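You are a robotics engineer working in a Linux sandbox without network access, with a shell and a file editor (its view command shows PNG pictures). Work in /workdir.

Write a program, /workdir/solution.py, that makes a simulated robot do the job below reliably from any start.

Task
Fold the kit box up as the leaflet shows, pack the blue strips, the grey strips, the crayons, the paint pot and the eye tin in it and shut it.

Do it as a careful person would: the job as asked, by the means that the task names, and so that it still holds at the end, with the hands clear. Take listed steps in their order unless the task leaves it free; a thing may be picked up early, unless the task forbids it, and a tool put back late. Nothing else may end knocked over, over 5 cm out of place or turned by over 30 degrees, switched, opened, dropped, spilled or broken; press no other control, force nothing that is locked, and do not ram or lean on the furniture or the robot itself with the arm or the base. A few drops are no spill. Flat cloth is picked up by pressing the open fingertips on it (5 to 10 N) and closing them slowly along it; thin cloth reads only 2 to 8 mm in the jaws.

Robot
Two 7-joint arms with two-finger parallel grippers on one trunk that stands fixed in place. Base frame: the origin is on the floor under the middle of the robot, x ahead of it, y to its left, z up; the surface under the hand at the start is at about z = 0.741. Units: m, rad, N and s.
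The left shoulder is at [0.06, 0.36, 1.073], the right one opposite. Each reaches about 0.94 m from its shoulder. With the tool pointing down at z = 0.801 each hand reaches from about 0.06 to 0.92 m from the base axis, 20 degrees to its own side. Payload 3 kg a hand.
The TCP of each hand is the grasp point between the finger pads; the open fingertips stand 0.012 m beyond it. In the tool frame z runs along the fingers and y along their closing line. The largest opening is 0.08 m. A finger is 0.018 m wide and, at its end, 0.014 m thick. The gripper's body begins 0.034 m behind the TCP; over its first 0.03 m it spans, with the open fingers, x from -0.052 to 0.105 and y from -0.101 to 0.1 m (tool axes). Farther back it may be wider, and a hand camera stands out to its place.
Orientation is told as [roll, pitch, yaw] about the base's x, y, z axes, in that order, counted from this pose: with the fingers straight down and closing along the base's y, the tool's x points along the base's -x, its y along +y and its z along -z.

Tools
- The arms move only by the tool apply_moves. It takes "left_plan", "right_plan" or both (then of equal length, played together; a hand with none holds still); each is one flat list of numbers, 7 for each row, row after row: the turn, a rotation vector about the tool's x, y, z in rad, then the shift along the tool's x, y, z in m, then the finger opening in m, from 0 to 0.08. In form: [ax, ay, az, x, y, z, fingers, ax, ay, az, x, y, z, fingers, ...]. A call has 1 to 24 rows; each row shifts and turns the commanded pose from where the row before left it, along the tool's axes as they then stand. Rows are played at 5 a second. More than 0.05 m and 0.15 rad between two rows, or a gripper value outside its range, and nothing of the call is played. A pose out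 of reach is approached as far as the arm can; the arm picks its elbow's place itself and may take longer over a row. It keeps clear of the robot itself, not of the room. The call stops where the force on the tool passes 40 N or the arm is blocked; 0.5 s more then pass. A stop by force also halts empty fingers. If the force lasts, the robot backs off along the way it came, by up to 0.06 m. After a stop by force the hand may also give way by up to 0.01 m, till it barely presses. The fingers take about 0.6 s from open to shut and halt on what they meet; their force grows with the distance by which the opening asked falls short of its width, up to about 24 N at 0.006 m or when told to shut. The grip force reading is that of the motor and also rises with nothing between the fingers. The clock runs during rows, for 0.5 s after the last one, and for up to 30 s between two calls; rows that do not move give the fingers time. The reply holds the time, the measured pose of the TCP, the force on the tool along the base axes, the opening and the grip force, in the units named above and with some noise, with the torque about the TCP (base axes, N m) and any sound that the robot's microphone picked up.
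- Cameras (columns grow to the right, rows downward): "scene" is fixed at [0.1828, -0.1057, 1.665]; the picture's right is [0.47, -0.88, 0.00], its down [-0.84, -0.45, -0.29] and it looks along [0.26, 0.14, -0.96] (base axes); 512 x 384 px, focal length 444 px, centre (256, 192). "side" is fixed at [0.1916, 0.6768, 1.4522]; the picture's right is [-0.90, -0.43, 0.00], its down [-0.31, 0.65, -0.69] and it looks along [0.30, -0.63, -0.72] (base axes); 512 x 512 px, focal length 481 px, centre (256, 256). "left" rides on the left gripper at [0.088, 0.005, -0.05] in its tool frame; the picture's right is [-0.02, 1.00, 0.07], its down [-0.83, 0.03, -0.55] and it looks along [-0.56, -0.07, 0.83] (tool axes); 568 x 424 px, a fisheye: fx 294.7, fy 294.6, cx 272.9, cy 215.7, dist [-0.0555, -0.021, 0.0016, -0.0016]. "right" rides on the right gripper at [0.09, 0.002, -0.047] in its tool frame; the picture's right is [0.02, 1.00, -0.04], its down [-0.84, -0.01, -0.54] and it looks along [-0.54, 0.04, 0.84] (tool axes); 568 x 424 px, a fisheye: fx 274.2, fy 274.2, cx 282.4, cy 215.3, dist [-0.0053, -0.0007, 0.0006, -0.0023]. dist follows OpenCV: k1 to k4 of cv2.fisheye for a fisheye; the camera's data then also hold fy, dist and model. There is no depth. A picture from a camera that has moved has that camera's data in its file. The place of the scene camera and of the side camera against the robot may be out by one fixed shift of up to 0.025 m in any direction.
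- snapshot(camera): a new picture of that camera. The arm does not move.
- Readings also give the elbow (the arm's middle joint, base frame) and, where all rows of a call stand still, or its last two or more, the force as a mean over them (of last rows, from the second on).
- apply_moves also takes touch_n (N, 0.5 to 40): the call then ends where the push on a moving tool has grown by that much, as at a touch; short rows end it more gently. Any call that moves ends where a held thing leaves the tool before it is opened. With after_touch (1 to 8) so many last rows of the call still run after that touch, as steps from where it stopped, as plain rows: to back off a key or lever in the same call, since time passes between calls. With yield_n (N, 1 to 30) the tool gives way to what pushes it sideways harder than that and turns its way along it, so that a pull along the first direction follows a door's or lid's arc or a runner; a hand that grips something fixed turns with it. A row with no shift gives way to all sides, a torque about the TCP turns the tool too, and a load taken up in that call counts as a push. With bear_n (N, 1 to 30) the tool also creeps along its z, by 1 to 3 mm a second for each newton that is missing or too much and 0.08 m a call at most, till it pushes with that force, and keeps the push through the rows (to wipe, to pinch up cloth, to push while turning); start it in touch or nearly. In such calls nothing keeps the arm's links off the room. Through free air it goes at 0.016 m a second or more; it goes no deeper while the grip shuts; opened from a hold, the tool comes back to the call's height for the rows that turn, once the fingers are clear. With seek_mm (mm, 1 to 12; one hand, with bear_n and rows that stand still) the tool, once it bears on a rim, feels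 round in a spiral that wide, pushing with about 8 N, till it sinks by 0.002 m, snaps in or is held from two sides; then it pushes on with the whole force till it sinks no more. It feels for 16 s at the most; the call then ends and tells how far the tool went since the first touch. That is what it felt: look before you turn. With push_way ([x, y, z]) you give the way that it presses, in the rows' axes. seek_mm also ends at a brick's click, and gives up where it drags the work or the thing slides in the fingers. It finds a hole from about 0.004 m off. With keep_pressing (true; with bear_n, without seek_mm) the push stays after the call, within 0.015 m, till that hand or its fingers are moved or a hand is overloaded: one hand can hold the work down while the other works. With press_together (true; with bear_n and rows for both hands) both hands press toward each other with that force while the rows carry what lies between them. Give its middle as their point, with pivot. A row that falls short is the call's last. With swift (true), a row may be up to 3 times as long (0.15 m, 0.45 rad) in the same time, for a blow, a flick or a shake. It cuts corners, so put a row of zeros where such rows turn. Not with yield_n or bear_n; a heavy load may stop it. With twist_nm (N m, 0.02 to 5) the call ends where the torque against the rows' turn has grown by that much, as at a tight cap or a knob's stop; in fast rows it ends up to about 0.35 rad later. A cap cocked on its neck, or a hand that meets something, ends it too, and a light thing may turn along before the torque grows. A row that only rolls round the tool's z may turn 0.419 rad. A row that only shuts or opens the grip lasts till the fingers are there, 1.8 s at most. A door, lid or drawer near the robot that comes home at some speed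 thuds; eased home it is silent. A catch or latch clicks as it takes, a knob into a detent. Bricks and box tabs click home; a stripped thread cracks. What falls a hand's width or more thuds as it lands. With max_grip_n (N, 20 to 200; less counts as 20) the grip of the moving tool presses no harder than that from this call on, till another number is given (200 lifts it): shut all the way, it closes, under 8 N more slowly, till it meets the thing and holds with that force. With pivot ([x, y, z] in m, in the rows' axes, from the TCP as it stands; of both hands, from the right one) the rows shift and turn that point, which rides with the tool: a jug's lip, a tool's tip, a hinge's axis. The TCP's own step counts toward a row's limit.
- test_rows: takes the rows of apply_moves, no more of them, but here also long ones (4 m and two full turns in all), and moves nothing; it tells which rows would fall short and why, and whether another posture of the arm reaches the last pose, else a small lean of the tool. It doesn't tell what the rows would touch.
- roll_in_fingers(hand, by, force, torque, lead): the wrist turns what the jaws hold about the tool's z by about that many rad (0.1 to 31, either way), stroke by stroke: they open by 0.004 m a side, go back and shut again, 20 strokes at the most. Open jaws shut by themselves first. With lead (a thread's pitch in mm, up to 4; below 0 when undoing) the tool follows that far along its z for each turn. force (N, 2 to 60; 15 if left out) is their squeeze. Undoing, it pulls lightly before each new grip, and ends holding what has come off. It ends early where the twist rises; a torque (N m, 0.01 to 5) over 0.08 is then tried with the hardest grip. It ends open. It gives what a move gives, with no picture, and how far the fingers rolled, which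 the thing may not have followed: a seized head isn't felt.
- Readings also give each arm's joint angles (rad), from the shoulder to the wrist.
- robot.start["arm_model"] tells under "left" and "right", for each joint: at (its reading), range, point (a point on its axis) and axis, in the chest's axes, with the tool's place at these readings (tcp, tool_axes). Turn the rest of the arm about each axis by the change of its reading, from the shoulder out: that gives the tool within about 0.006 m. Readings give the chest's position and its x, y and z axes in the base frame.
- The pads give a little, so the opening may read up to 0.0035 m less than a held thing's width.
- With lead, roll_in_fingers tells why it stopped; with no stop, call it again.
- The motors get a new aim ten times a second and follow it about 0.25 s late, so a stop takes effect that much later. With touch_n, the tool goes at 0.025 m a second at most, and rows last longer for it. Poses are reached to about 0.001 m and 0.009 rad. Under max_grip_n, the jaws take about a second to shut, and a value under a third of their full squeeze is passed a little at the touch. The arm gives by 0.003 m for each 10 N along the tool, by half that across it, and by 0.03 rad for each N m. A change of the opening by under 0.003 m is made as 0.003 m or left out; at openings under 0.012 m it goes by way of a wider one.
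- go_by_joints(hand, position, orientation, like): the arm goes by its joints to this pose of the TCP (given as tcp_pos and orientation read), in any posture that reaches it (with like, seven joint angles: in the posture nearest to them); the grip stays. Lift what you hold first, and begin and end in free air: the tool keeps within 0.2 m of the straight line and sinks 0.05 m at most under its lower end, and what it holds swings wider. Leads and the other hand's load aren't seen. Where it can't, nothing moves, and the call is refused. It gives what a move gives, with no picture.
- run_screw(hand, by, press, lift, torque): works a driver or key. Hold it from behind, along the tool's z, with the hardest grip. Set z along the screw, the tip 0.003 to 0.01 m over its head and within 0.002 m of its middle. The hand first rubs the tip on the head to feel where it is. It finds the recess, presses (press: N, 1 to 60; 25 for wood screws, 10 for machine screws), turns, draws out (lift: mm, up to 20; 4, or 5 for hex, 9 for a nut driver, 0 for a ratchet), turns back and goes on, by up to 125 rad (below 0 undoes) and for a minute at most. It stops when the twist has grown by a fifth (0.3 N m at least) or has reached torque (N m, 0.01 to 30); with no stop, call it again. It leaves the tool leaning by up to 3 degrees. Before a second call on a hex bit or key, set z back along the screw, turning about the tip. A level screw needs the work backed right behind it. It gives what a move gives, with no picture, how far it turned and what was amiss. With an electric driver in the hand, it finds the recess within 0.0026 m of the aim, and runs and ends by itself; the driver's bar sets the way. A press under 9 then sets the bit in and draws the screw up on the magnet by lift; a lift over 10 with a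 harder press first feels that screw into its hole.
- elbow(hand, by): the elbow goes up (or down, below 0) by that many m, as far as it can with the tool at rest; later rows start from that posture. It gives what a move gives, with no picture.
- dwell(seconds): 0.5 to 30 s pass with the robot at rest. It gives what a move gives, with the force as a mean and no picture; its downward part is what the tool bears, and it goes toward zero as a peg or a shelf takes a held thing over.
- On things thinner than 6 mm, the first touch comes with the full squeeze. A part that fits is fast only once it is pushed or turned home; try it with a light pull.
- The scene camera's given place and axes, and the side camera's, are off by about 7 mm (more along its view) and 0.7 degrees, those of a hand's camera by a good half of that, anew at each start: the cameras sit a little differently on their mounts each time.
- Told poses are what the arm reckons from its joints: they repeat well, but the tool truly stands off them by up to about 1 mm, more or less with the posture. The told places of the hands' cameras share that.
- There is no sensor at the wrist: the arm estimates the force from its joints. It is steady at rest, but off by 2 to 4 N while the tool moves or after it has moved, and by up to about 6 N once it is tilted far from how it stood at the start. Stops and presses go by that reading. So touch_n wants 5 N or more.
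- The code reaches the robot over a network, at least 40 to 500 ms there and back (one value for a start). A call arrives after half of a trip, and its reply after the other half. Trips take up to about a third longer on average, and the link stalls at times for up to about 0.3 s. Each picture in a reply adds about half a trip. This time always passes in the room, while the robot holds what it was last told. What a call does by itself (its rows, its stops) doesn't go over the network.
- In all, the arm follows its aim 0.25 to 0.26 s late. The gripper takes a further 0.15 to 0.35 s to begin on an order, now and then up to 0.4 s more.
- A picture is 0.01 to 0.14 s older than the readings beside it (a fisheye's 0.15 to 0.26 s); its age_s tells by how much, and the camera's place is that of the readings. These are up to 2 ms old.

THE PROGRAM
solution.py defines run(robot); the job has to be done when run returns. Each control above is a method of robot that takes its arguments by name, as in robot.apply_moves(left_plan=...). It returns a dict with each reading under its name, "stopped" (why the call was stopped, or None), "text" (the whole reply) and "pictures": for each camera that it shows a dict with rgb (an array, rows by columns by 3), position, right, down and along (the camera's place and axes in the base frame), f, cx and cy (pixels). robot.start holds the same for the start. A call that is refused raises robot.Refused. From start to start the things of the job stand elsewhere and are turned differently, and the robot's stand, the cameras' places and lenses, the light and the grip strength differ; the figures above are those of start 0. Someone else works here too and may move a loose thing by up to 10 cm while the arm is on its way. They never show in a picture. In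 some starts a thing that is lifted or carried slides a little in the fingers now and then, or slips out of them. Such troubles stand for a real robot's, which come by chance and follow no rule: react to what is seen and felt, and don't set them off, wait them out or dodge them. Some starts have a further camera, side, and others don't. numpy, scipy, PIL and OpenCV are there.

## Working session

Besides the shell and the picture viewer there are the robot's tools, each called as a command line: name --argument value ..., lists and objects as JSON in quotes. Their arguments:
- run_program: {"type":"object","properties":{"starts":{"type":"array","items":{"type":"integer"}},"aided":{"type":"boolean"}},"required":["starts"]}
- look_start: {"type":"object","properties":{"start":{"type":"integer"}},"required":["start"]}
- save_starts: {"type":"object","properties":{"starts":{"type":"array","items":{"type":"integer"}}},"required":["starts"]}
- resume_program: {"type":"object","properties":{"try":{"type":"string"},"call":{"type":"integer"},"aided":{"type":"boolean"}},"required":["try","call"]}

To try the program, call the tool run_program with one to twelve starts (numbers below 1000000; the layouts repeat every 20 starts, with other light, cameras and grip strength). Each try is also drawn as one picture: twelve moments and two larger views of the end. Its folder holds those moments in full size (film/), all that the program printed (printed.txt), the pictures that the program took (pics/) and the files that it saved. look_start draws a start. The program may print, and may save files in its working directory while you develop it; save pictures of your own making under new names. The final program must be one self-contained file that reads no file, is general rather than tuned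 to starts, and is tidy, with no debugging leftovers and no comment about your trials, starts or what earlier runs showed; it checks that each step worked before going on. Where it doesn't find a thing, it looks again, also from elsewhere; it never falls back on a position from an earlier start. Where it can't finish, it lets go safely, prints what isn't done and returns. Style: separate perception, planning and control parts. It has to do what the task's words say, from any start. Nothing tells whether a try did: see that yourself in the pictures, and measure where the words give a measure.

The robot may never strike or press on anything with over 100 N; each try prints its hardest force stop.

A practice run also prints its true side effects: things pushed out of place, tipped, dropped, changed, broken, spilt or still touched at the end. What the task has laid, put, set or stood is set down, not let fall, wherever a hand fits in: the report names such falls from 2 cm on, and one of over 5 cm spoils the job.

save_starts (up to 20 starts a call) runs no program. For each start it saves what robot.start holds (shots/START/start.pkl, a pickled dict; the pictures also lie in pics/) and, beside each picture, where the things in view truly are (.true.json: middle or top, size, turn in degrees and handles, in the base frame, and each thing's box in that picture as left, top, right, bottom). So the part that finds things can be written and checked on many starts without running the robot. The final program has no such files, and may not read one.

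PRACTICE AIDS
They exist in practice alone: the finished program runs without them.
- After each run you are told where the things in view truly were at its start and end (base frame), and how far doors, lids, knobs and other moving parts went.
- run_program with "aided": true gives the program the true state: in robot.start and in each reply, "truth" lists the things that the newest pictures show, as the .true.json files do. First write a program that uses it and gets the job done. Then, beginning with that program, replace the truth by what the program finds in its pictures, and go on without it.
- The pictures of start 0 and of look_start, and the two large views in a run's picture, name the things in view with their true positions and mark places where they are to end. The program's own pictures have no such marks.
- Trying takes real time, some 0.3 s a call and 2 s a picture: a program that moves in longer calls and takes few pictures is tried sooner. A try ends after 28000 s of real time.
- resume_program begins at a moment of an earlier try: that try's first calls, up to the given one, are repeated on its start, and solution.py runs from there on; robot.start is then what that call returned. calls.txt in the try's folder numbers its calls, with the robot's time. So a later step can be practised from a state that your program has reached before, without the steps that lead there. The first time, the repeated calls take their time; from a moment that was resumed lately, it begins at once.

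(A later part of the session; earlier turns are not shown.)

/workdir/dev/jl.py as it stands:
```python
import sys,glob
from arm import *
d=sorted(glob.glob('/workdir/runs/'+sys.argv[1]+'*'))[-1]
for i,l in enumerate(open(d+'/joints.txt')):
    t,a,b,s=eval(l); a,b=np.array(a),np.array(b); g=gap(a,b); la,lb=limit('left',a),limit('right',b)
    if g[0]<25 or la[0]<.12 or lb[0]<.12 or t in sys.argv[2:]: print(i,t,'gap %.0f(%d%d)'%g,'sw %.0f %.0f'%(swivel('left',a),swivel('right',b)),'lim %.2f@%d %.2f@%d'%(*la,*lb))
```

```bash
cd /workdir; ./ll; cd dev; python3 jl.py 043
```

```text
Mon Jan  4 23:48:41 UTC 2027
/workdir/runs/043_start0
#155  | l [ 29.1 325.1   8. ] F[ 2.  -0.5  0. ] g0.0 | lbe=92 llw=91 ls=89 rbe=95 rlw=91 rs=89 | box[0. 0. 1.] y2 t0
#160 lift | l [ 30.2 310.7  21.4] F[ 2.7  8.8 -0.2] g0.0 | lf=36 | box[-1. -1.  1.] y2 t0
#161  | l [ 28.6 324.5   3.9] F[1.1 1.  0.1] g0.0 ERR[-0.7 -3.1 -0.2] 0.5 | lf=13 | box[-1.  0.  1.] y2 t0
#163 edge2 | l [ 29.2 317.7   1.1] F[ 1.4  2.9 -0.7] g0.0 |  | STOP row 8 (left hand): touch
#164 lift2 | l [ 29.1 308.8  16.9] F[2.  8.5 1. ] g0.0 | lf=40 | box[-1. -1.  1.] y2 t0
off [-0.1 -2.7  0.2]
#165 up | l [ 28.9 273.1  24.9] F[-0.1  4.7  1.5] g0.0 ERR[-0.2 -2.   0.2] 0.2 | lf=104
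#166 over | l [ 29.1 265.2  22.5] F[ 0.3  4.5 -0.5] g0.0 | lf=120 | box[-1.  0.  1.] y2 t0
#167 off | l [ 29.5 293.5  75.9] F[ 1.5  0.  -0.6] g0.0 ERR[ 0.4 -3.   0.7] 0.2 | lf=63
#168  | r [-10.2 147.4  19.8] F[-2.2 -1.   1.2] g60.1 ERR[ -0.2  -2.8 -16.3] 0.9 |  | box[-2. -2.  1.] y2 t0
frame [0.465  0.131  0.7413] 2.0
#170  | l [ -0.3 390.5 118.6] F[ 1.4  0.1 -0.6] g0.0 ERR[-0.3  0.5 -1.4] 0.2 |  | box[0. 0. 1.] y2 t0
#171  | r [  0.5 -72.4  20. ] F[-1.5 -0.5  0.8] g9.7 | fw=90 iw=94 lfe=90 rfe=90 wt=86 | box[0. 1. 1.] y2 t0
#172 slide | r [ 0.2  3.  21.6] F[-1.1 -1.9  2.2] g9.7 |  | box[-0. 76.  2.] y2 t0
frame [0.462  0.207  0.7413] 2.0
#173 wait | l [  0.8 323.8 112.4] F[-0.7  1.3 -1.6] g60.1 |  | box[-0. -1.  2.] y2 t0
#174 tilt | r [  0.4 -83.7  20.2] F[-4.1 -1.4  1.8] g9.7 |  | box[ -0. -11.  40.] y2 t30
#175 under | l [ -0.5 218.4 112.9] F[ 0.4  1.  -0.8] g60.1 |  | box[ -0. -11.  40.] y2 t29
#176 down | r [  0.5 -73.4  20.9] F[-2.3 -2.4  2.5] g9.7 | l [ -0.6 175.9 129.7] F[ 0.   0.2 -1.9] g60.1 | l=12 | box[0. 0. 5.] y2 t2
#177 up | l [ -0.3 132.9 151.1] F[-0.3  2.  -2. ] g60.1 | 
#178 push | l [ -0.2 117.  112.3] F[ 0.5  2.7 -1.1] g60.1 | l=10
#179 push | l [ -0.2 105.9  82.6] F[-0.1  1.5 -2.4] g60.1 | bw=70 l=7
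#180 push | l [-0.2 94.9 61.4] F[ 0.5  1.3 -0.2] g60.1 | bw=78 l=4 | box[0. 0. 4.] y2 t2
#181 push | l [-0.6 83.7 53.7] F[ 1.   2.3 -1.1] g60.1 | bw=91 | box[0. 0. 2.] y2 t0
#182 dwell |  | box[-0. -1.  2.] y2 t0
#183 off | l [  0.3 285.5 103.1] F[ 0.9 -1.4 -1.6] g60.1 | l=0 | box[0. 0. 2.] y2 t0
#184  | r [  0.8 -72.9  20.1] F[-0.  -0.9  4.3] g9.7 ERR[0.8 0.1 1.6] 0.3 |  | box[0. 0. 1.] y2 t0
#185  | r [  0.6 -73.   19. ] F[ 0.3 -0.1  2.2] g39.8 | wt=84
#186 free | r [ -0.2 -74.   99.2] F[-1.1  0.8  0.6] g39.8 ERR[-1.  -1.1 -0.9] 0.2 | 
frame [0.462  0.207  0.7413] 2.0
#187  | r [  0.1 -84.8  35.9] F[-3.6 -0.9  0.4] g69.4 |  | box[ 1. -0.  1.] y2 t0
#188  | l [ 19.2 230.1  67.1] F[ 0.2 -0.1  0.1] g69.8 |  | box[0. 1. 1.] y2 t0
#189 up | l [19.5 79.8 77. ] F[0.6 2.7 0.9] g69.8 | l=5 | box[2. 1. 2.] y2 t1
#190 ajar | l [19.2 15.5 73.1] F[ 0.6  1.5 -0.7] g69.8 | l=69 | box[ 1. -0.  1.] y2 t0
#192 turn | l [-17.6  58.9  66.2] F[-0.7  0.7  1.8] g69.4 | l=95 lf=-64 rbe=89 | box[-68.  46.   1.] y28 t0 | STOP row 16 (left hand): the force on the tool passed its limit at 52 N (the readings are from after the stop); the commanded pose is now the measured one
#193 round | r [-14.9 -94.1  87. ] F[-3.7 -2.6  2.7] g59.7 | bw=87 l=93 lf=-33 | box[-67.  45.   1.] y28 t0
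#194 tuck | r [-15.  -83.9  71.7] F[-3.5 -2.1  2. ] g59.7 |  | box[-67.  45.   1.] y29 t0
#195 tuck | r [-14.7 -74.4  67.8] F[-4.2 -1.4  0.9] g59.7 | 
#196 tuck | r [-15.1 -66.3  66.7] F[-3.6 -2.   0.9] g59.7 | 
#197 both | r [-15.1 -66.1  61.7] F[-3.8 -2.1  0.8] g59.7 | l [-15.7  59.7  66.5] F[0.6 2.2 9.4] g69.8 | l=95 lf=-58 rlw=90 | box[-66.  47.   1.] y29 t0 | STOP row 1 (left hand): the force on the tool passed its limit at 50 N (the readings are from after the stop); the commanded pose is now the measured one
#198 in | r [-16.  -66.4  62.3] F[-3.6 -2.9  1.9] g59.7 | l [-15.9  57.3  62. ] F[ 2.1  2.2 12.6] g69.4 | lf=-37 | box[-66.  47.   1.] y28 t0 | STOP row 10 (left hand): the force on the tool passed its limit at 41 N (the readings are from after the stop); the commanded pose is now the measured one
#199 in | r [-14.9 -75.2  61.1] F[-3.1 -1.9  2.5] g59.7 | l [-15.   57.3  60.8] F[2.1 1.7 9.7] g69.8 | lf=-40 | box[-66.  48.   1.] y28 t0 | STOP row 5 (left hand): the force on the tool passed its limit at 42 N (the readings are from after the stop); the commanded pose is now the measured one
#200 in | r [ -15.1 -107.6   70.7] F[-2.8 -0.3  2.7] g59.7 | l [-16.7  54.9  54.3] F[ 7.9  5.9 32.9] g70.2 ERR[5.3 2.9 7.1] 1.4 | lf=-69 | box[-68.  46.   1.] y28 t0
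#201 home | l [-17.1  53.7  49.7] F[ 6.8  3.5 24.4] g70.6 ERR[4.9 1.4 5.5] 1.1 | 
#202 dwell |  | box[-69.  45.   1.] y28 t0
#203 off | l [-22.   57.4 101.4] F[1.1 0.9 0.4] g70.6 ERR[-0.   1.2 -2.9] 1.0 | l=72 lf=-20 | box[-68.  37.   1.] y26 t0
{'bw': 87.4, 'lf': -19.8, 'l': 71.6, 'llw': 90.6, 'lbe': 91.5, 'rbe': 89.4, 'rlw': 88.3, 'ls': 89.2, 'rs': 89.8, 'iw': 95.2, 'fw': 89.4, 'wt': 83.9, 'rfe': 89.6, 'lfe': 89.6}
#204 dwell | 
{'bw': 87.4, 'lf': -19.8, 'l': 71.5, 'llw': 90.6, 'lbe': 91.5, 'rbe': 89.4, 'rlw': 88.3, 'ls': 89.2, 'rs': 89.8, 'iw': 95.2, 'fw': 89.4, 'wt': 83.8, 'rfe': 89.6, 'lfe': 89.6}
```

```bash
cd /workdir && cat dev/lib.py && echo ------- && cat dev/lib2.py && echo ------- && cat dev/e6.py
```

```text
import numpy as np, cv2, pickle, os, time
from scipy.spatial.transform import Rotation as Rot, Slerp
np.set_printoptions(suppress=True, linewidth=200)
D = np.pi / 180
R0 = np.diag([-1.0, 1.0, -1.0])
def rpy(r, p, y):
    return Rot.from_euler('xyz', [r, p, y]).as_matrix() @ R0
def rot(ax, deg):
    return Rot.from_euler(ax, deg, degrees=True).as_matrix()
LOG = open('log.txt', 'w', buffering=1)
JL = open('joints.txt', 'w', buffering=1)
def log(*a): print(*a, file=LOG)
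H = ('left', 'right')
class Rob:
    """Poses are in mm in the box frame and name a point of the tool (default: between the fingertips)."""
    def __init__(s, robot, o, yaw, n=0):
        s.r = robot; s.last = robot.start; s.n = n
        s.o = np.array(o, float); s.B = rot('z', yaw)
        s.cmd = {h: s.pose(h) for h in H}
        s.grip = {h: float(np.clip(s.last[h + '_grip_width'], 0, 0.08)) for h in H}
        for h in H:
            if s.grip[h] < 0.0035: s.grip[h] = 0.0
    def pose(s, h):
        return np.array(s.last[h + '_tcp_pos'], float), rpy(*s.last[h + '_orientation'])
    def world(s, p, R, pt=(0, 0, 12)):
        Rw = s.B @ R
        return s.o + s.B @ np.array(p, float) / 1000 - Rw @ np.array(pt, float) / 1000, Rw
    def at(s, h, pt=(0, 0, 12), cmd=False):
        p, R = s.cmd[h] if cmd else s.pose(h)
        return s.B.T @ (p + R @ np.array(pt, float) / 1000 - s.o) * 1000, s.B.T @ R
    def angles(s):
        s.known = dict(getattr(s, 'known', {}), **{''.join(w[0] for w in t['name'].split()[2:]): t['now'] for t in s.last.get('truth', []) if 'now' in t})
        return s.known
    def show(s, hs, tag=''):
        out = [f'#{s.n} {tag}']
        for h in hs:
            p, R = s.at(h); c, C = s.at(h, cmd=True)
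            e = np.linalg.norm(Rot.from_matrix(R @ C.T).as_rotvec()) / D
            out.append(f"{h[0]} {p.round(1)} F{(s.B.T @ np.array(s.last[h + '_force'])).round(1)} g{s.last[h + '_grip_width'] * 1000:.1f}" + (f' ERR{(p - c).round(1)} {e:.1f}' if np.linalg.norm(p - c) > 1.5 or e > 1 else ''))
        old = s.shown = getattr(s, 'shown', {})
        a = {k: v for k, v in s.angles().items() if abs(v - old.get(k, 0)) > 1.5}; old.update(a)
        out.append(' '.join(f'{k}={v:.0f}' for k, v in sorted(a.items())))
        for t in s.last.get('truth', []):
            if t['name'] == 'kit box':
                bx = f"box{(s.B.T @ (np.array(t['centre']) - s.o) * 1000).round(0)} y{t['yaw']:.0f} t{t['tilt']}"
                if bx != getattr(s, 'bx', ''): out.append(bx)
                s.bx = bx
        if s.last['stopped']: out.append('STOP ' + str(s.last['stopped'])[11:].replace('the force on the tool changed by as much as was asked','touch').split('; the commanded pose now lies on the row')[0])
        for ln in s.last.get('text', '').split('\n'):
            if any(w in ln for w in ('sound', 'hear', 'click', 'thud', 'microph')): out.append('SND ' + ln)
        log(' | '.join(out))
    def path(s, ways, step=30, turn=7, tag='', **kw):
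        """ways: {hand: [(p, R[, g[, pt]]), ...]} of equal length."""
        hs = list(ways); rows = {h: [] for h in hs}; cur = {h: s.cmd[h] for h in hs}; g = dict(s.grip)
        for i in range(len(ways[hs[0]])):
            tg = {}; n = 1
            for h in hs:
                w = ways[h][i]
                tg[h] = s.world(w[0], w[1], *w[3:])
                if len(w) > 2 and w[2] is not None: g[h] = w[2] / 1000
                rv = Rot.from_matrix(cur[h][1].T @ tg[h][1]).as_rotvec()
                n = max(n, int(np.ceil(np.linalg.norm(tg[h][0] - cur[h][0]) * 1000 / step - 1e-6)), int(np.ceil(np.linalg.norm(rv) / D / turn - 1e-6)))
            for h in hs:
                p0, Rc = cur[h]; rv = Rot.from_matrix(Rc.T @ tg[h][1]).as_rotvec() / n
                for k in range(n):
                    rows[h].append(list(rv) + list(Rc.T @ (tg[h][0] - p0) / n) + [g[h]])
                    Rc = Rc @ Rot.from_rotvec(rv).as_matrix()
                cur[h] = tg[h]
        for i in range(0, len(rows[hs[0]]), 24):
            s.last = s.r.apply_moves(**{h + '_plan': [float(x) for r in rows[h][i:i + 24] for x in r] for h in hs}, **kw); s.n += 1
            JL.write(repr([tag, s.last['left_joint angles'], s.last['right_joint angles'], s.last['stopped']]) + '\n')
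            if s.last['stopped']: break
        for h in hs:
            s.grip[h] = g[h]
            s.cmd[h] = s.pose(h) if s.last['stopped'] or 'bear_n' in kw or 'yield_n' in kw else cur[h]
        s.show(hs, tag)
        for h in hs:
            if np.linalg.norm(s.pose(h)[0] - s.cmd[h][0]) > 0.0012 and np.linalg.norm(s.last[h + '_force']) < 4.5: s.sync(h)
        return s.last
    def joints(s, h, p, R, like):
        P, Q = s.world(p, R)
        s.last = s.r.go_by_joints(hand=h, position=P.tolist(), orientation=Rot.from_matrix(Q @ R0).as_euler('xyz').tolist(), like=like); s.n += 1
        s.cmd[h] = P, Q; s.show([h], 'joints')
    def go(s, h, p, R=None, g=None, pt=(0, 0, 12), **kw):
        R = s.at(h, cmd=True)[1] if R is None else R
        return s.path({h: [(p, R, g, pt)]}, **kw)
    def by(s, h, d, g=None, n=1, **kw):
        p, R = s.at(h, cmd=True)
        return s.path({h: [(p + d, R, g)] * n}, **kw)
    def sync(s, h):
        s.cmd[h] = s.pose(h)
    def hold(s, h, n=26):
        s.by(h, [0, 0, -11], step=0.8, touch_n=6)
        s.by(h, [0, 0, 0], n=6, bear_n=n, keep_pressing=True, push_way=[float(x) for x in -s.cmd[h][1][2]])
    def unhold(s, h, up=30):
        s.by(h, [0, 0, up], step=8); s.sync(h)
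    def truebox(s):
        for t in s.last.get('truth', []):
            if t['name'] == 'kit box':
                s.o[:2] = t['centre'][:2]; yaw = t['yaw']
        P = {t['name']: np.array(t['pivot'][:2]) for t in s.last['truth'] if 'pivot' in t}
        a = [P[k] for k in ('kit box front wall',) if k in P]; c = [P[k] for k in ('kit box back wall',) if k in P]
        if a and c: d = c[0] - a[0]; yaw = (yaw + np.arctan2(-d[0], d[1]) / D) / 2
        s.B = rot('z', yaw); log('frame', s.o, round(yaw, 1))
    def snap(s, cam, name=None):
        r = s.r.snapshot(camera=cam); s.n += 1
        if 'truth' in r: s.last = dict(s.last, truth=r['truth'], stopped=None)
        if name: pickle.dump(r, open(name + '.pkl', 'wb'))
        s.show([], 'snap ' + cam + ' ' + str(name))
        return r
    def dwell(s, t, hs=()):
        s.last = s.r.dwell(seconds=t); s.n += 1; s.show(hs, 'dwell')
def ori(yaw, lean=0, toward=0):
    """Fingers down with that yaw, then the hand's body leant toward a compass direction (deg)."""
    return rot('z', toward) @ rot('y', lean) @ rot('z', yaw - toward) @ R0
-------
def drag(r, goal_xy, goal_yaw):
    L, Rr = H
    P = {L: np.array([0, 205, 0.]), Rr: np.array([0, -85, 0.])}
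    r.path({h: [(P[h] + (0, 0, z), ori(0), 30) for z in (70, 8)] for h in H})
    for h in H: r.by(h, [0, 0, -11], step=0.8, touch_n=6)
    goal = r.B.T @ (np.array([*goal_xy, r.o[2]]) - r.o) * 1000 / 0.82; dy = (goal_yaw - np.arctan2(r.B[1, 0], r.B[0, 0]) / D) / 0.82
    u = np.cumsum(np.minimum(np.arange(1, 25), 8)); u = u / u[-1]
    r.path({h: [(goal * k + rot('z', dy * k) @ r.at(h)[0], ori(dy * k)) for k in u] for h in H}, bear_n=8)
    r.path({h: [(r.at(h)[0] + (0, 0, 80), r.at(h)[1])] for h in H})
    for h in H: r.sync(h)
    r.snap('side'); r.truebox()
def test(r, h, poses):
    rows = []; p0, Rc = r.cmd[h]
    for p, R in poses:
        p1, R1 = r.world(p, R)
        rows += list(Rot.from_matrix(Rc.T @ R1).as_rotvec()) + list(Rc.T @ (p1 - p0)) + [0.0]; p0, Rc = p1, R1
    return r.r.test_rows(**{h + '_plan': [float(x) for x in rows]})
import re
def first_bad(a):
    m = re.search(r'row (\d+): ([^;]*)', a['text'])
    return (int(m.group(1)) - 1, m.group(2)) if m else (None, '')
def A(*v): return np.array(v, float)
UP = A(0, 0, 1)
def hold(r, h, p, R, g=80, n=28):
    r.path({h: [(A(*p, z + 9 * abs(R[2, 0])), R, g) for z in (75, 8)]})
    r.hold(h, n)
def flap(r, h, C, out, Lf, yaw, top, lean, wait=0, push=12, aside=0, turn=0):
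    n = A(np.cos(out * D), np.sin(out * D), 0); C = A(*C, 0); R = ori(yaw)
    way = R.T @ -n; pt = A(0, 14 * round(way[1]), 12); kw = dict(bear_n=push, push_way=[float(x) for x in way])
    def rim(a): return n * (Lf * np.cos(a * D) + 1.5 * np.sin(a * D)) + UP * (1.5 + Lf * np.sin(a * D) - 1.5 * np.cos(a * D))
    r.path({h: [(C + n * (Lf + 6) + UP * z, R, 0, pt) for z in (75, 8)]})
    r.go(h, C + n * (Lf + 6) + UP * 1.5, R, 0, pt, step=2)
    r.by(h, -n * 16, step=1, touch_n=5, tag='edge ')
    r.by(h, n * 1)
    r.by(h, -UP * 4.4, step=0.4, touch_n=5, tag='table')
    p0 = r.at(h, pt)[0]
    ang = [0] * 6 + [2, 6, 12, 19, 26, 33]
    r.path({h: [(p0 + rim(a) - rim(0), R, 0, pt) for a in ang]}, tag='lift', **kw)
    r.path({h: [(p0 + n * 8 + UP * z, R, 0, pt) for z in (18, 4)]}, step=5)
    r.go(h, p0 + n * 3 + UP * 1, R, 0, pt, step=2)
    r.by(h, -n * 14, step=1, touch_n=5, tag='edge2')
    p1 = r.at(h, pt)[0]
    ang = [10] * 4 + [12, 16, 21, 26, 31, 36]
    r.path({h: [(p1 + rim(a) - rim(10), R, 0, pt) for a in ang]}, tag='lift2', **kw)
    C1 = p1 - rim(10); C1[2] = p0[2]
    def way_(a, off=0):
        lam = np.interp(a, (40, 80, 135, 170), (0, lean, lean, 0)); d = np.interp(a, (32, 80), (6, 10)); b = max(a, 90 - lam) * D
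        y = yaw + np.interp(a, (55, 95), (0, turn)); w = ori(y).T @ -n
        return C1 + off + rim(a) - d * (n * np.cos(b) + UP * np.sin(b)), rot('x', np.interp(a, (50, 110), (0, aside))) @ ori(y, lam, out), 0, w * (9 * abs(w[0]) + 14 * abs(w[1])) + UP * 12
    off = r.at(h, pt)[0] - way_(ang[-1])[0]; log('off', off.round(1))
    r.path({h: [way_(a, off * np.interp(a, (45, 90), (1, 0))) for a in np.linspace(40, 100, 10)]}, tag='up')
    r.path({h: [way_(a) for a in np.linspace(105, top, 12)]}, tag='over')
    if wait: r.dwell(wait)
    r.path({h: [way_(a) for a in np.linspace(top, 95, 6)] + [(way_(95)[0] + n * 18 + UP * z, ori(yaw + turn), 0, way_(95)[3]) for z in (0, 45)]}, tag='off')
def ear(r, h, sx, sy, side, g=12, wait=1, lean=0):
    R = ori(-90 * sy, lean, 0); X0 = 81.5 + 40 / np.tan(side * D)
    def P(w, v, z=37): return A(sx * (X0 - w), sy * (73 + v), z)
    r.path({h: [(P(-26, 52, 72), R, 0), (P(-26, 52, 23), R, 0)]})
    r.path({h: [(P(*a), R, 0) for a in ((-10, 52, 23), (8, 46, 24), (19, 33, 29), (16, 22, 35), (12, 16))] + [(P(12, 16), R, 50)]}, step=7, tag='sweep')
    w = X0 - 86 + g / 2
    r.path({h: [(P(*a), R, 50) for a in ((12, -5), (w, -30))]}, step=7, tag='in')
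    r.path({h: [(P(w, -30), R, g)] * int(1 + wait * 5)}, tag='pinch')
    r.path({h: [(P(*a), R, 50) for a in ((w, -30), (12, -5), (12, 24), (12, 24, 72))]}, step=15, tag='out')
LIKE = {'left': [-1.65, 0.87, 1.57, 2.62, -1.18, 0.98, 0.06], 'right': [-0.15, 0.71, 1.07, 2.05, -0.83, 0.89, -0.18]}
def front(r, h, push=12):
    n = A(0, -1, 0); Lf = 55; g = 62
    def R_(yaw, roll): return rot('y', roll) @ ori(yaw)
    R = R_(87, -0.4); sy = np.sign(R[0, 1]); ptA = A(-9, -sy * (g / 2 + 14), 12); ptB = A(-9, sy * (g / 2 + 14), 12)
    def rim(a): return n * (Lf * np.cos(a * D) - Lf) + UP * Lf * np.sin(a * D)
    r.path({h: [((-45, -185, z), R, g, ptA) for z in (75, 8)]})
    r.go(h, (-45, -185, 1.5), R, g, ptA, step=2)
    r.by(h, -n * 16, step=1, touch_n=5, tag='edge')
    r.by(h, n * 1)
    r.by(h, -UP * 4.4, step=0.4, touch_n=5, tag='table')
    p0 = r.at(h, ptA)[0]
    ang = [0] * 6 + list(np.cumsum(np.linspace(1, 2.6, 8)))
    W = [(p0 + rim(a), R_(87, -0.4 + 6.4 * a / ang[-1]), g, ptA) for a in ang]
    W += [(W[-1][0], R_(yaw, 6), g, ptA) for yaw in (88.5, 90)]
    pB = W[-1][0] + W[-1][1] @ (ptB - ptA)
    W += [(pB, R_(yaw, 6), g, ptB) for yaw in (91.5, 93)]
    W += [(pB + rim(a) - rim(ang[-1]), R_(93 + k, 6 - k), g, ptB) for k, a in enumerate((17, 20, 23, 26))]
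    r.path({h: W}, tag='lift', bear_n=push, push_way=[float(x) for x in R.T @ -n])
    log(p0, r.at(h, ptB)[0])
    W = []
    for u, z, yaw in ((86, 27, 100), (78, 41, 110), (66, 55, 125), (48, 68, 150), (35, 74, 165), (22, 77, 180), (-5, 77, 180), (-26, 73, 180)):
        sup = 9 * abs(np.sin(yaw * D)) + 7 * abs(np.cos(yaw * D))
        W.append(((42, -76.5 - u - sup, z), ori(yaw), g, (0, sy * (g / 2 + 7), 12)))
    r.path({h: W[:2]}, step=5, tag='rise')
    r.path({h: W[2:4]}, step=5, tag='rise')
    r.path({h: W[4:]}, step=5, tag='upright')
def roll(r, h):
    X = 52; R = ori(180, 15, 0)
    for u, z, g in ((-1, 70, 56), (-10, 66, 42), (-14, 56, 42), (-14, 44, 42), (-12, 34, 42), (-10, 28, 30), (-6, 24, 20), (-3.5, 23, 13), (-3.5, 23, 9)):
        r.go(h, (X, -76.5 - u, z), R, g, step=4, tag='roll')
def tab(r):
    a = r.angles(); f, w, i = np.cumsum([a['fw'], a['wt'], a['iw']]) * D
    log('   tab', a['fw'], a['wt'], a['iw'], 'Y %.1f z %.1f' % (-76.5 - 47 * np.cos(f) - 7 * np.cos(w) - 48 * np.cos(i), 1.5 + 47 * np.sin(f) + 7 * np.sin(w) + 48 * np.sin(i)), r.last['right_finger_force'])
NOSE = A(-9, 0, 12)
def behind(Y, z, lean): return (A(0, Y, z), ori(-90, lean, 90), 60, NOSE)
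def raise_lid(r):
    L, Rr = H
    def tilted(p, t): return A(0, -78, 0) + rot('x', t) @ (A(*p) - A(0, -78, 0))
    def right(t): return (tilted((0, -73, 20), t), rot('x', t) @ ori(180), 5)
    def left(t, rad, a, lean):
        h = tilted((0, 76.5, 1.5), t); return behind(h[1] + rad * np.cos(a * D), h[2] + rad * np.sin(a * D), lean)
    r.path({L: [behind(320, 120, 65)]}, tag='wait')
    r.path({Rr: [right(t) for t in np.linspace(2, 30, 12)]}, tag='tilt')
    r.path({L: [left(30, 165, 15, 65)]}, step=15, tag='under')
    r.path({Rr: [right(30 - 30 * k) for k in np.linspace(0, 1, 13)], L: [left(30 - 30 * k, 165, 18 + 37 * k, 65 - 10 * k) for k in np.linspace(0, 1, 13)]}, tag='down')
    r.path({L: [left(0, 165, a, 55) for a in (62, 72)]}, step=10, tag='up')
    for w in ((112, 120, 55), (100, 90, 52), (88, 68, 45), (76, 60, 40)): r.path({L: [behind(*w)]}, step=8, tag='push')
    r.dwell(15)
    r.path({L: [behind(*w) for w in ((100, 90, 52), (127, 158, 55))] + [left(0, 165, a, 58) for a in (60, 48, 36)] + [behind(280, 110, 55)]}, step=15, tag='off')
def shut(r):
    L, Rr = H
    R = ori(90, 40, -90)
    r.path({Rr: [((0, Y, z), R, 70, NOSE) for Y, z in ((-90, 110), (-90, 41), (-78.5, 41))]})
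    def behind(Y, z, lean): return (A(20, Y, z), ori(-90, lean, 90), 70, NOSE)
    def left(rad, a, lean): return behind(76.5 + rad * np.cos(a * D), 1.5 + rad * np.sin(a * D), lean)
    def lid(t, h, e=1.5): return 76.5 - h * np.sin(t * D) + e * np.cos(t * D), 48.5 + h * np.cos(t * D) + e * np.sin(t * D)
    def on(t, h): return behind(*lid(t, h), np.interp(t, (10, 45, 70), (48, 40, 20)))
    r.path({L: [behind(280, 80, 55), left(165, 26, 55)]})
    r.path({L: [left(165, a, 55) for a in (36, 48, 60, 72)] + [behind(112, 120, 55), behind(98, 88, 52), on(8, 35)]}, step=12, tag='up')
    r.path({L: [on(t, h) for t, h in ((16, 36), (25, 37), (33, 39), (40, 42), (46, 46), (52, 52), (58, 60), (64, 68), (70, 75))]}, step=4, tag='ajar')
    r.snap('right')
    PA = A(0, -35, 12)
    def astride(t, yaw, roll):
        return A(-22 + 7 * np.sin(-yaw * D), *lid(t, 66 - 7 * np.cos(yaw * D))), rot('x', t - 90) @ rot('z', yaw) @ rot('x', -roll) @ ori(0), 70, PA
    r.path({L: [astride(70, y, 0) for y in np.linspace(-90, 0, 14)] + [astride(70, 0, 8)]}, tag='turn')
    R = ori(90, 33, -90)
    def nose(t, a, d):
        b = (a - 90 + t) * D; Y, z = lid(t, 143.5, 0)
        return A(-15, Y + 2 - d * np.cos(b) - 1.5 * np.sin(b), z - d * np.sin(b) + 1.5 * np.cos(b)), R, 60, NOSE
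    r.path({Rr: [((-15, -115, 50), ori(90, 40, -90), 60, NOSE), ((-15, -115, 95), R, 60, NOSE), nose(70, 35, 31)]}, tag='round')
    for aa in ((50, 60, 70), (80, 90), (100, 108)):
        r.path({Rr: [nose(70, a, np.interp(a, (55, 108), (31, 26))) for a in aa]}, tag='tuck')
    n = nose(67.5 + 5, 108, 26)
    r.path({Rr: [n], L: [astride(72.5, 0, 8)]}, tag='both')
    r.path({Rr: [n], L: [astride(77.5, 0, 8)]}, step=2, tag='in')
    r.path({Rr: [(n[0] + (0, -8, 0),) + n[1:]], L: [astride(80, 0, 8)]}, step=3, tag='in')
    r.path({Rr: [(n[0] + (0, -40, 10),) + n[1:]], L: [astride(85, 0, 8)]}, step=10, tag='in')
    r.path({L: [astride(92, 0, 8)]}, step=2, tag='home')
    r.dwell(20)
-------
def run(robot):
    r = Rob(robot, (0.467, 0.133, 0.7413), 2.0, 154)
    L, Rr = H
    flap(r, L, (30, 267), 90, 38.5, 0, 118, 22)
    r.unhold(Rr); r.by(Rr, [0, 0, 70]); r.truebox()
    r.go(L, (0, 390, 120))
    r.path({Rr: [((0, -73, 90), ori(180), 40), ((0, -73, 20), ori(180), 40), ((0, -73, 20), ori(180), 7)]})
    r.by(Rr, [0, 75, 0.5], g=7, step=8, tag='slide'); r.truebox()
    raise_lid(r)
    r.by(Rr, [0, 0, -1.5]); r.by(Rr, [0, 0, 0], g=40); r.by(Rr, [0, 0, 80], tag='free'); r.truebox()
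    shut(r)
    r.by(L, [0, 4, 60], step=3, tag='off')
    log(r.angles()); r.dwell(30); log(r.angles())
    r.snap('right')
```

```bash
cd /workdir; cat mk ll lastlog mont; ls; ls dev; ls tries 2>/dev/null | tail -5
```

```text
#!/bin/bash
cd /workdir; cat dev/lib.py dev/lib2.py dev/${1:-e5}.py > solution.py
#!/bin/bash
/workdir/lastlog $1 | grep -vE "^#[0-9]+  \| [^E]* \| $|table|edge |^#[0-9]+  \| .*touch$|snap.*\| $"
#!/bin/bash
date
for d in $(ls -d /workdir/runs/* | sort | tail -${1:-1}); do echo $d; cat $d/log.txt; done
#!/usr/bin/env python3
import sys,glob,cv2,numpy as np
d=sorted(glob.glob('/workdir/runs/'+(sys.argv[1] if len(sys.argv)>1 else '')+'*'))[-1]
fs=sorted(glob.glob(d+'/pics/*'+(sys.argv[2] if len(sys.argv)>2 else '')+'.png'))
if len(sys.argv)>3: fs=eval('fs['+sys.argv[3]+']')
ims=[cv2.copyMakeBorder(cv2.imread(f),0,200,0,100,0)[:max(cv2.imread(g).shape[0] for g in fs),:max(cv2.imread(g).shape[1] for g in fs)] for f in fs]
k=2 if len(ims)==4 else min(3,len(ims)); ims+=[ims[0]*0]*(-len(ims)%k)
cv2.imwrite('/tmp/a.png',np.vstack([np.hstack(ims[i:i+k]) for i in range(0,len(ims),k)])); print([f.split('/')[-1] for f in fs])
dev
lastlog
ll
mk
mont
pics
runs
shots
solution.py
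start0
a.png
all_left.png
all_right.png
all_scene.png
all_side.png
arm.py
b.png
c.png
cam.py
e1.py
e2.py
e3.py
e4.py
e5.py
e6.py
jl.py
lay.py
lib.py
lib2.py
t1.py
```

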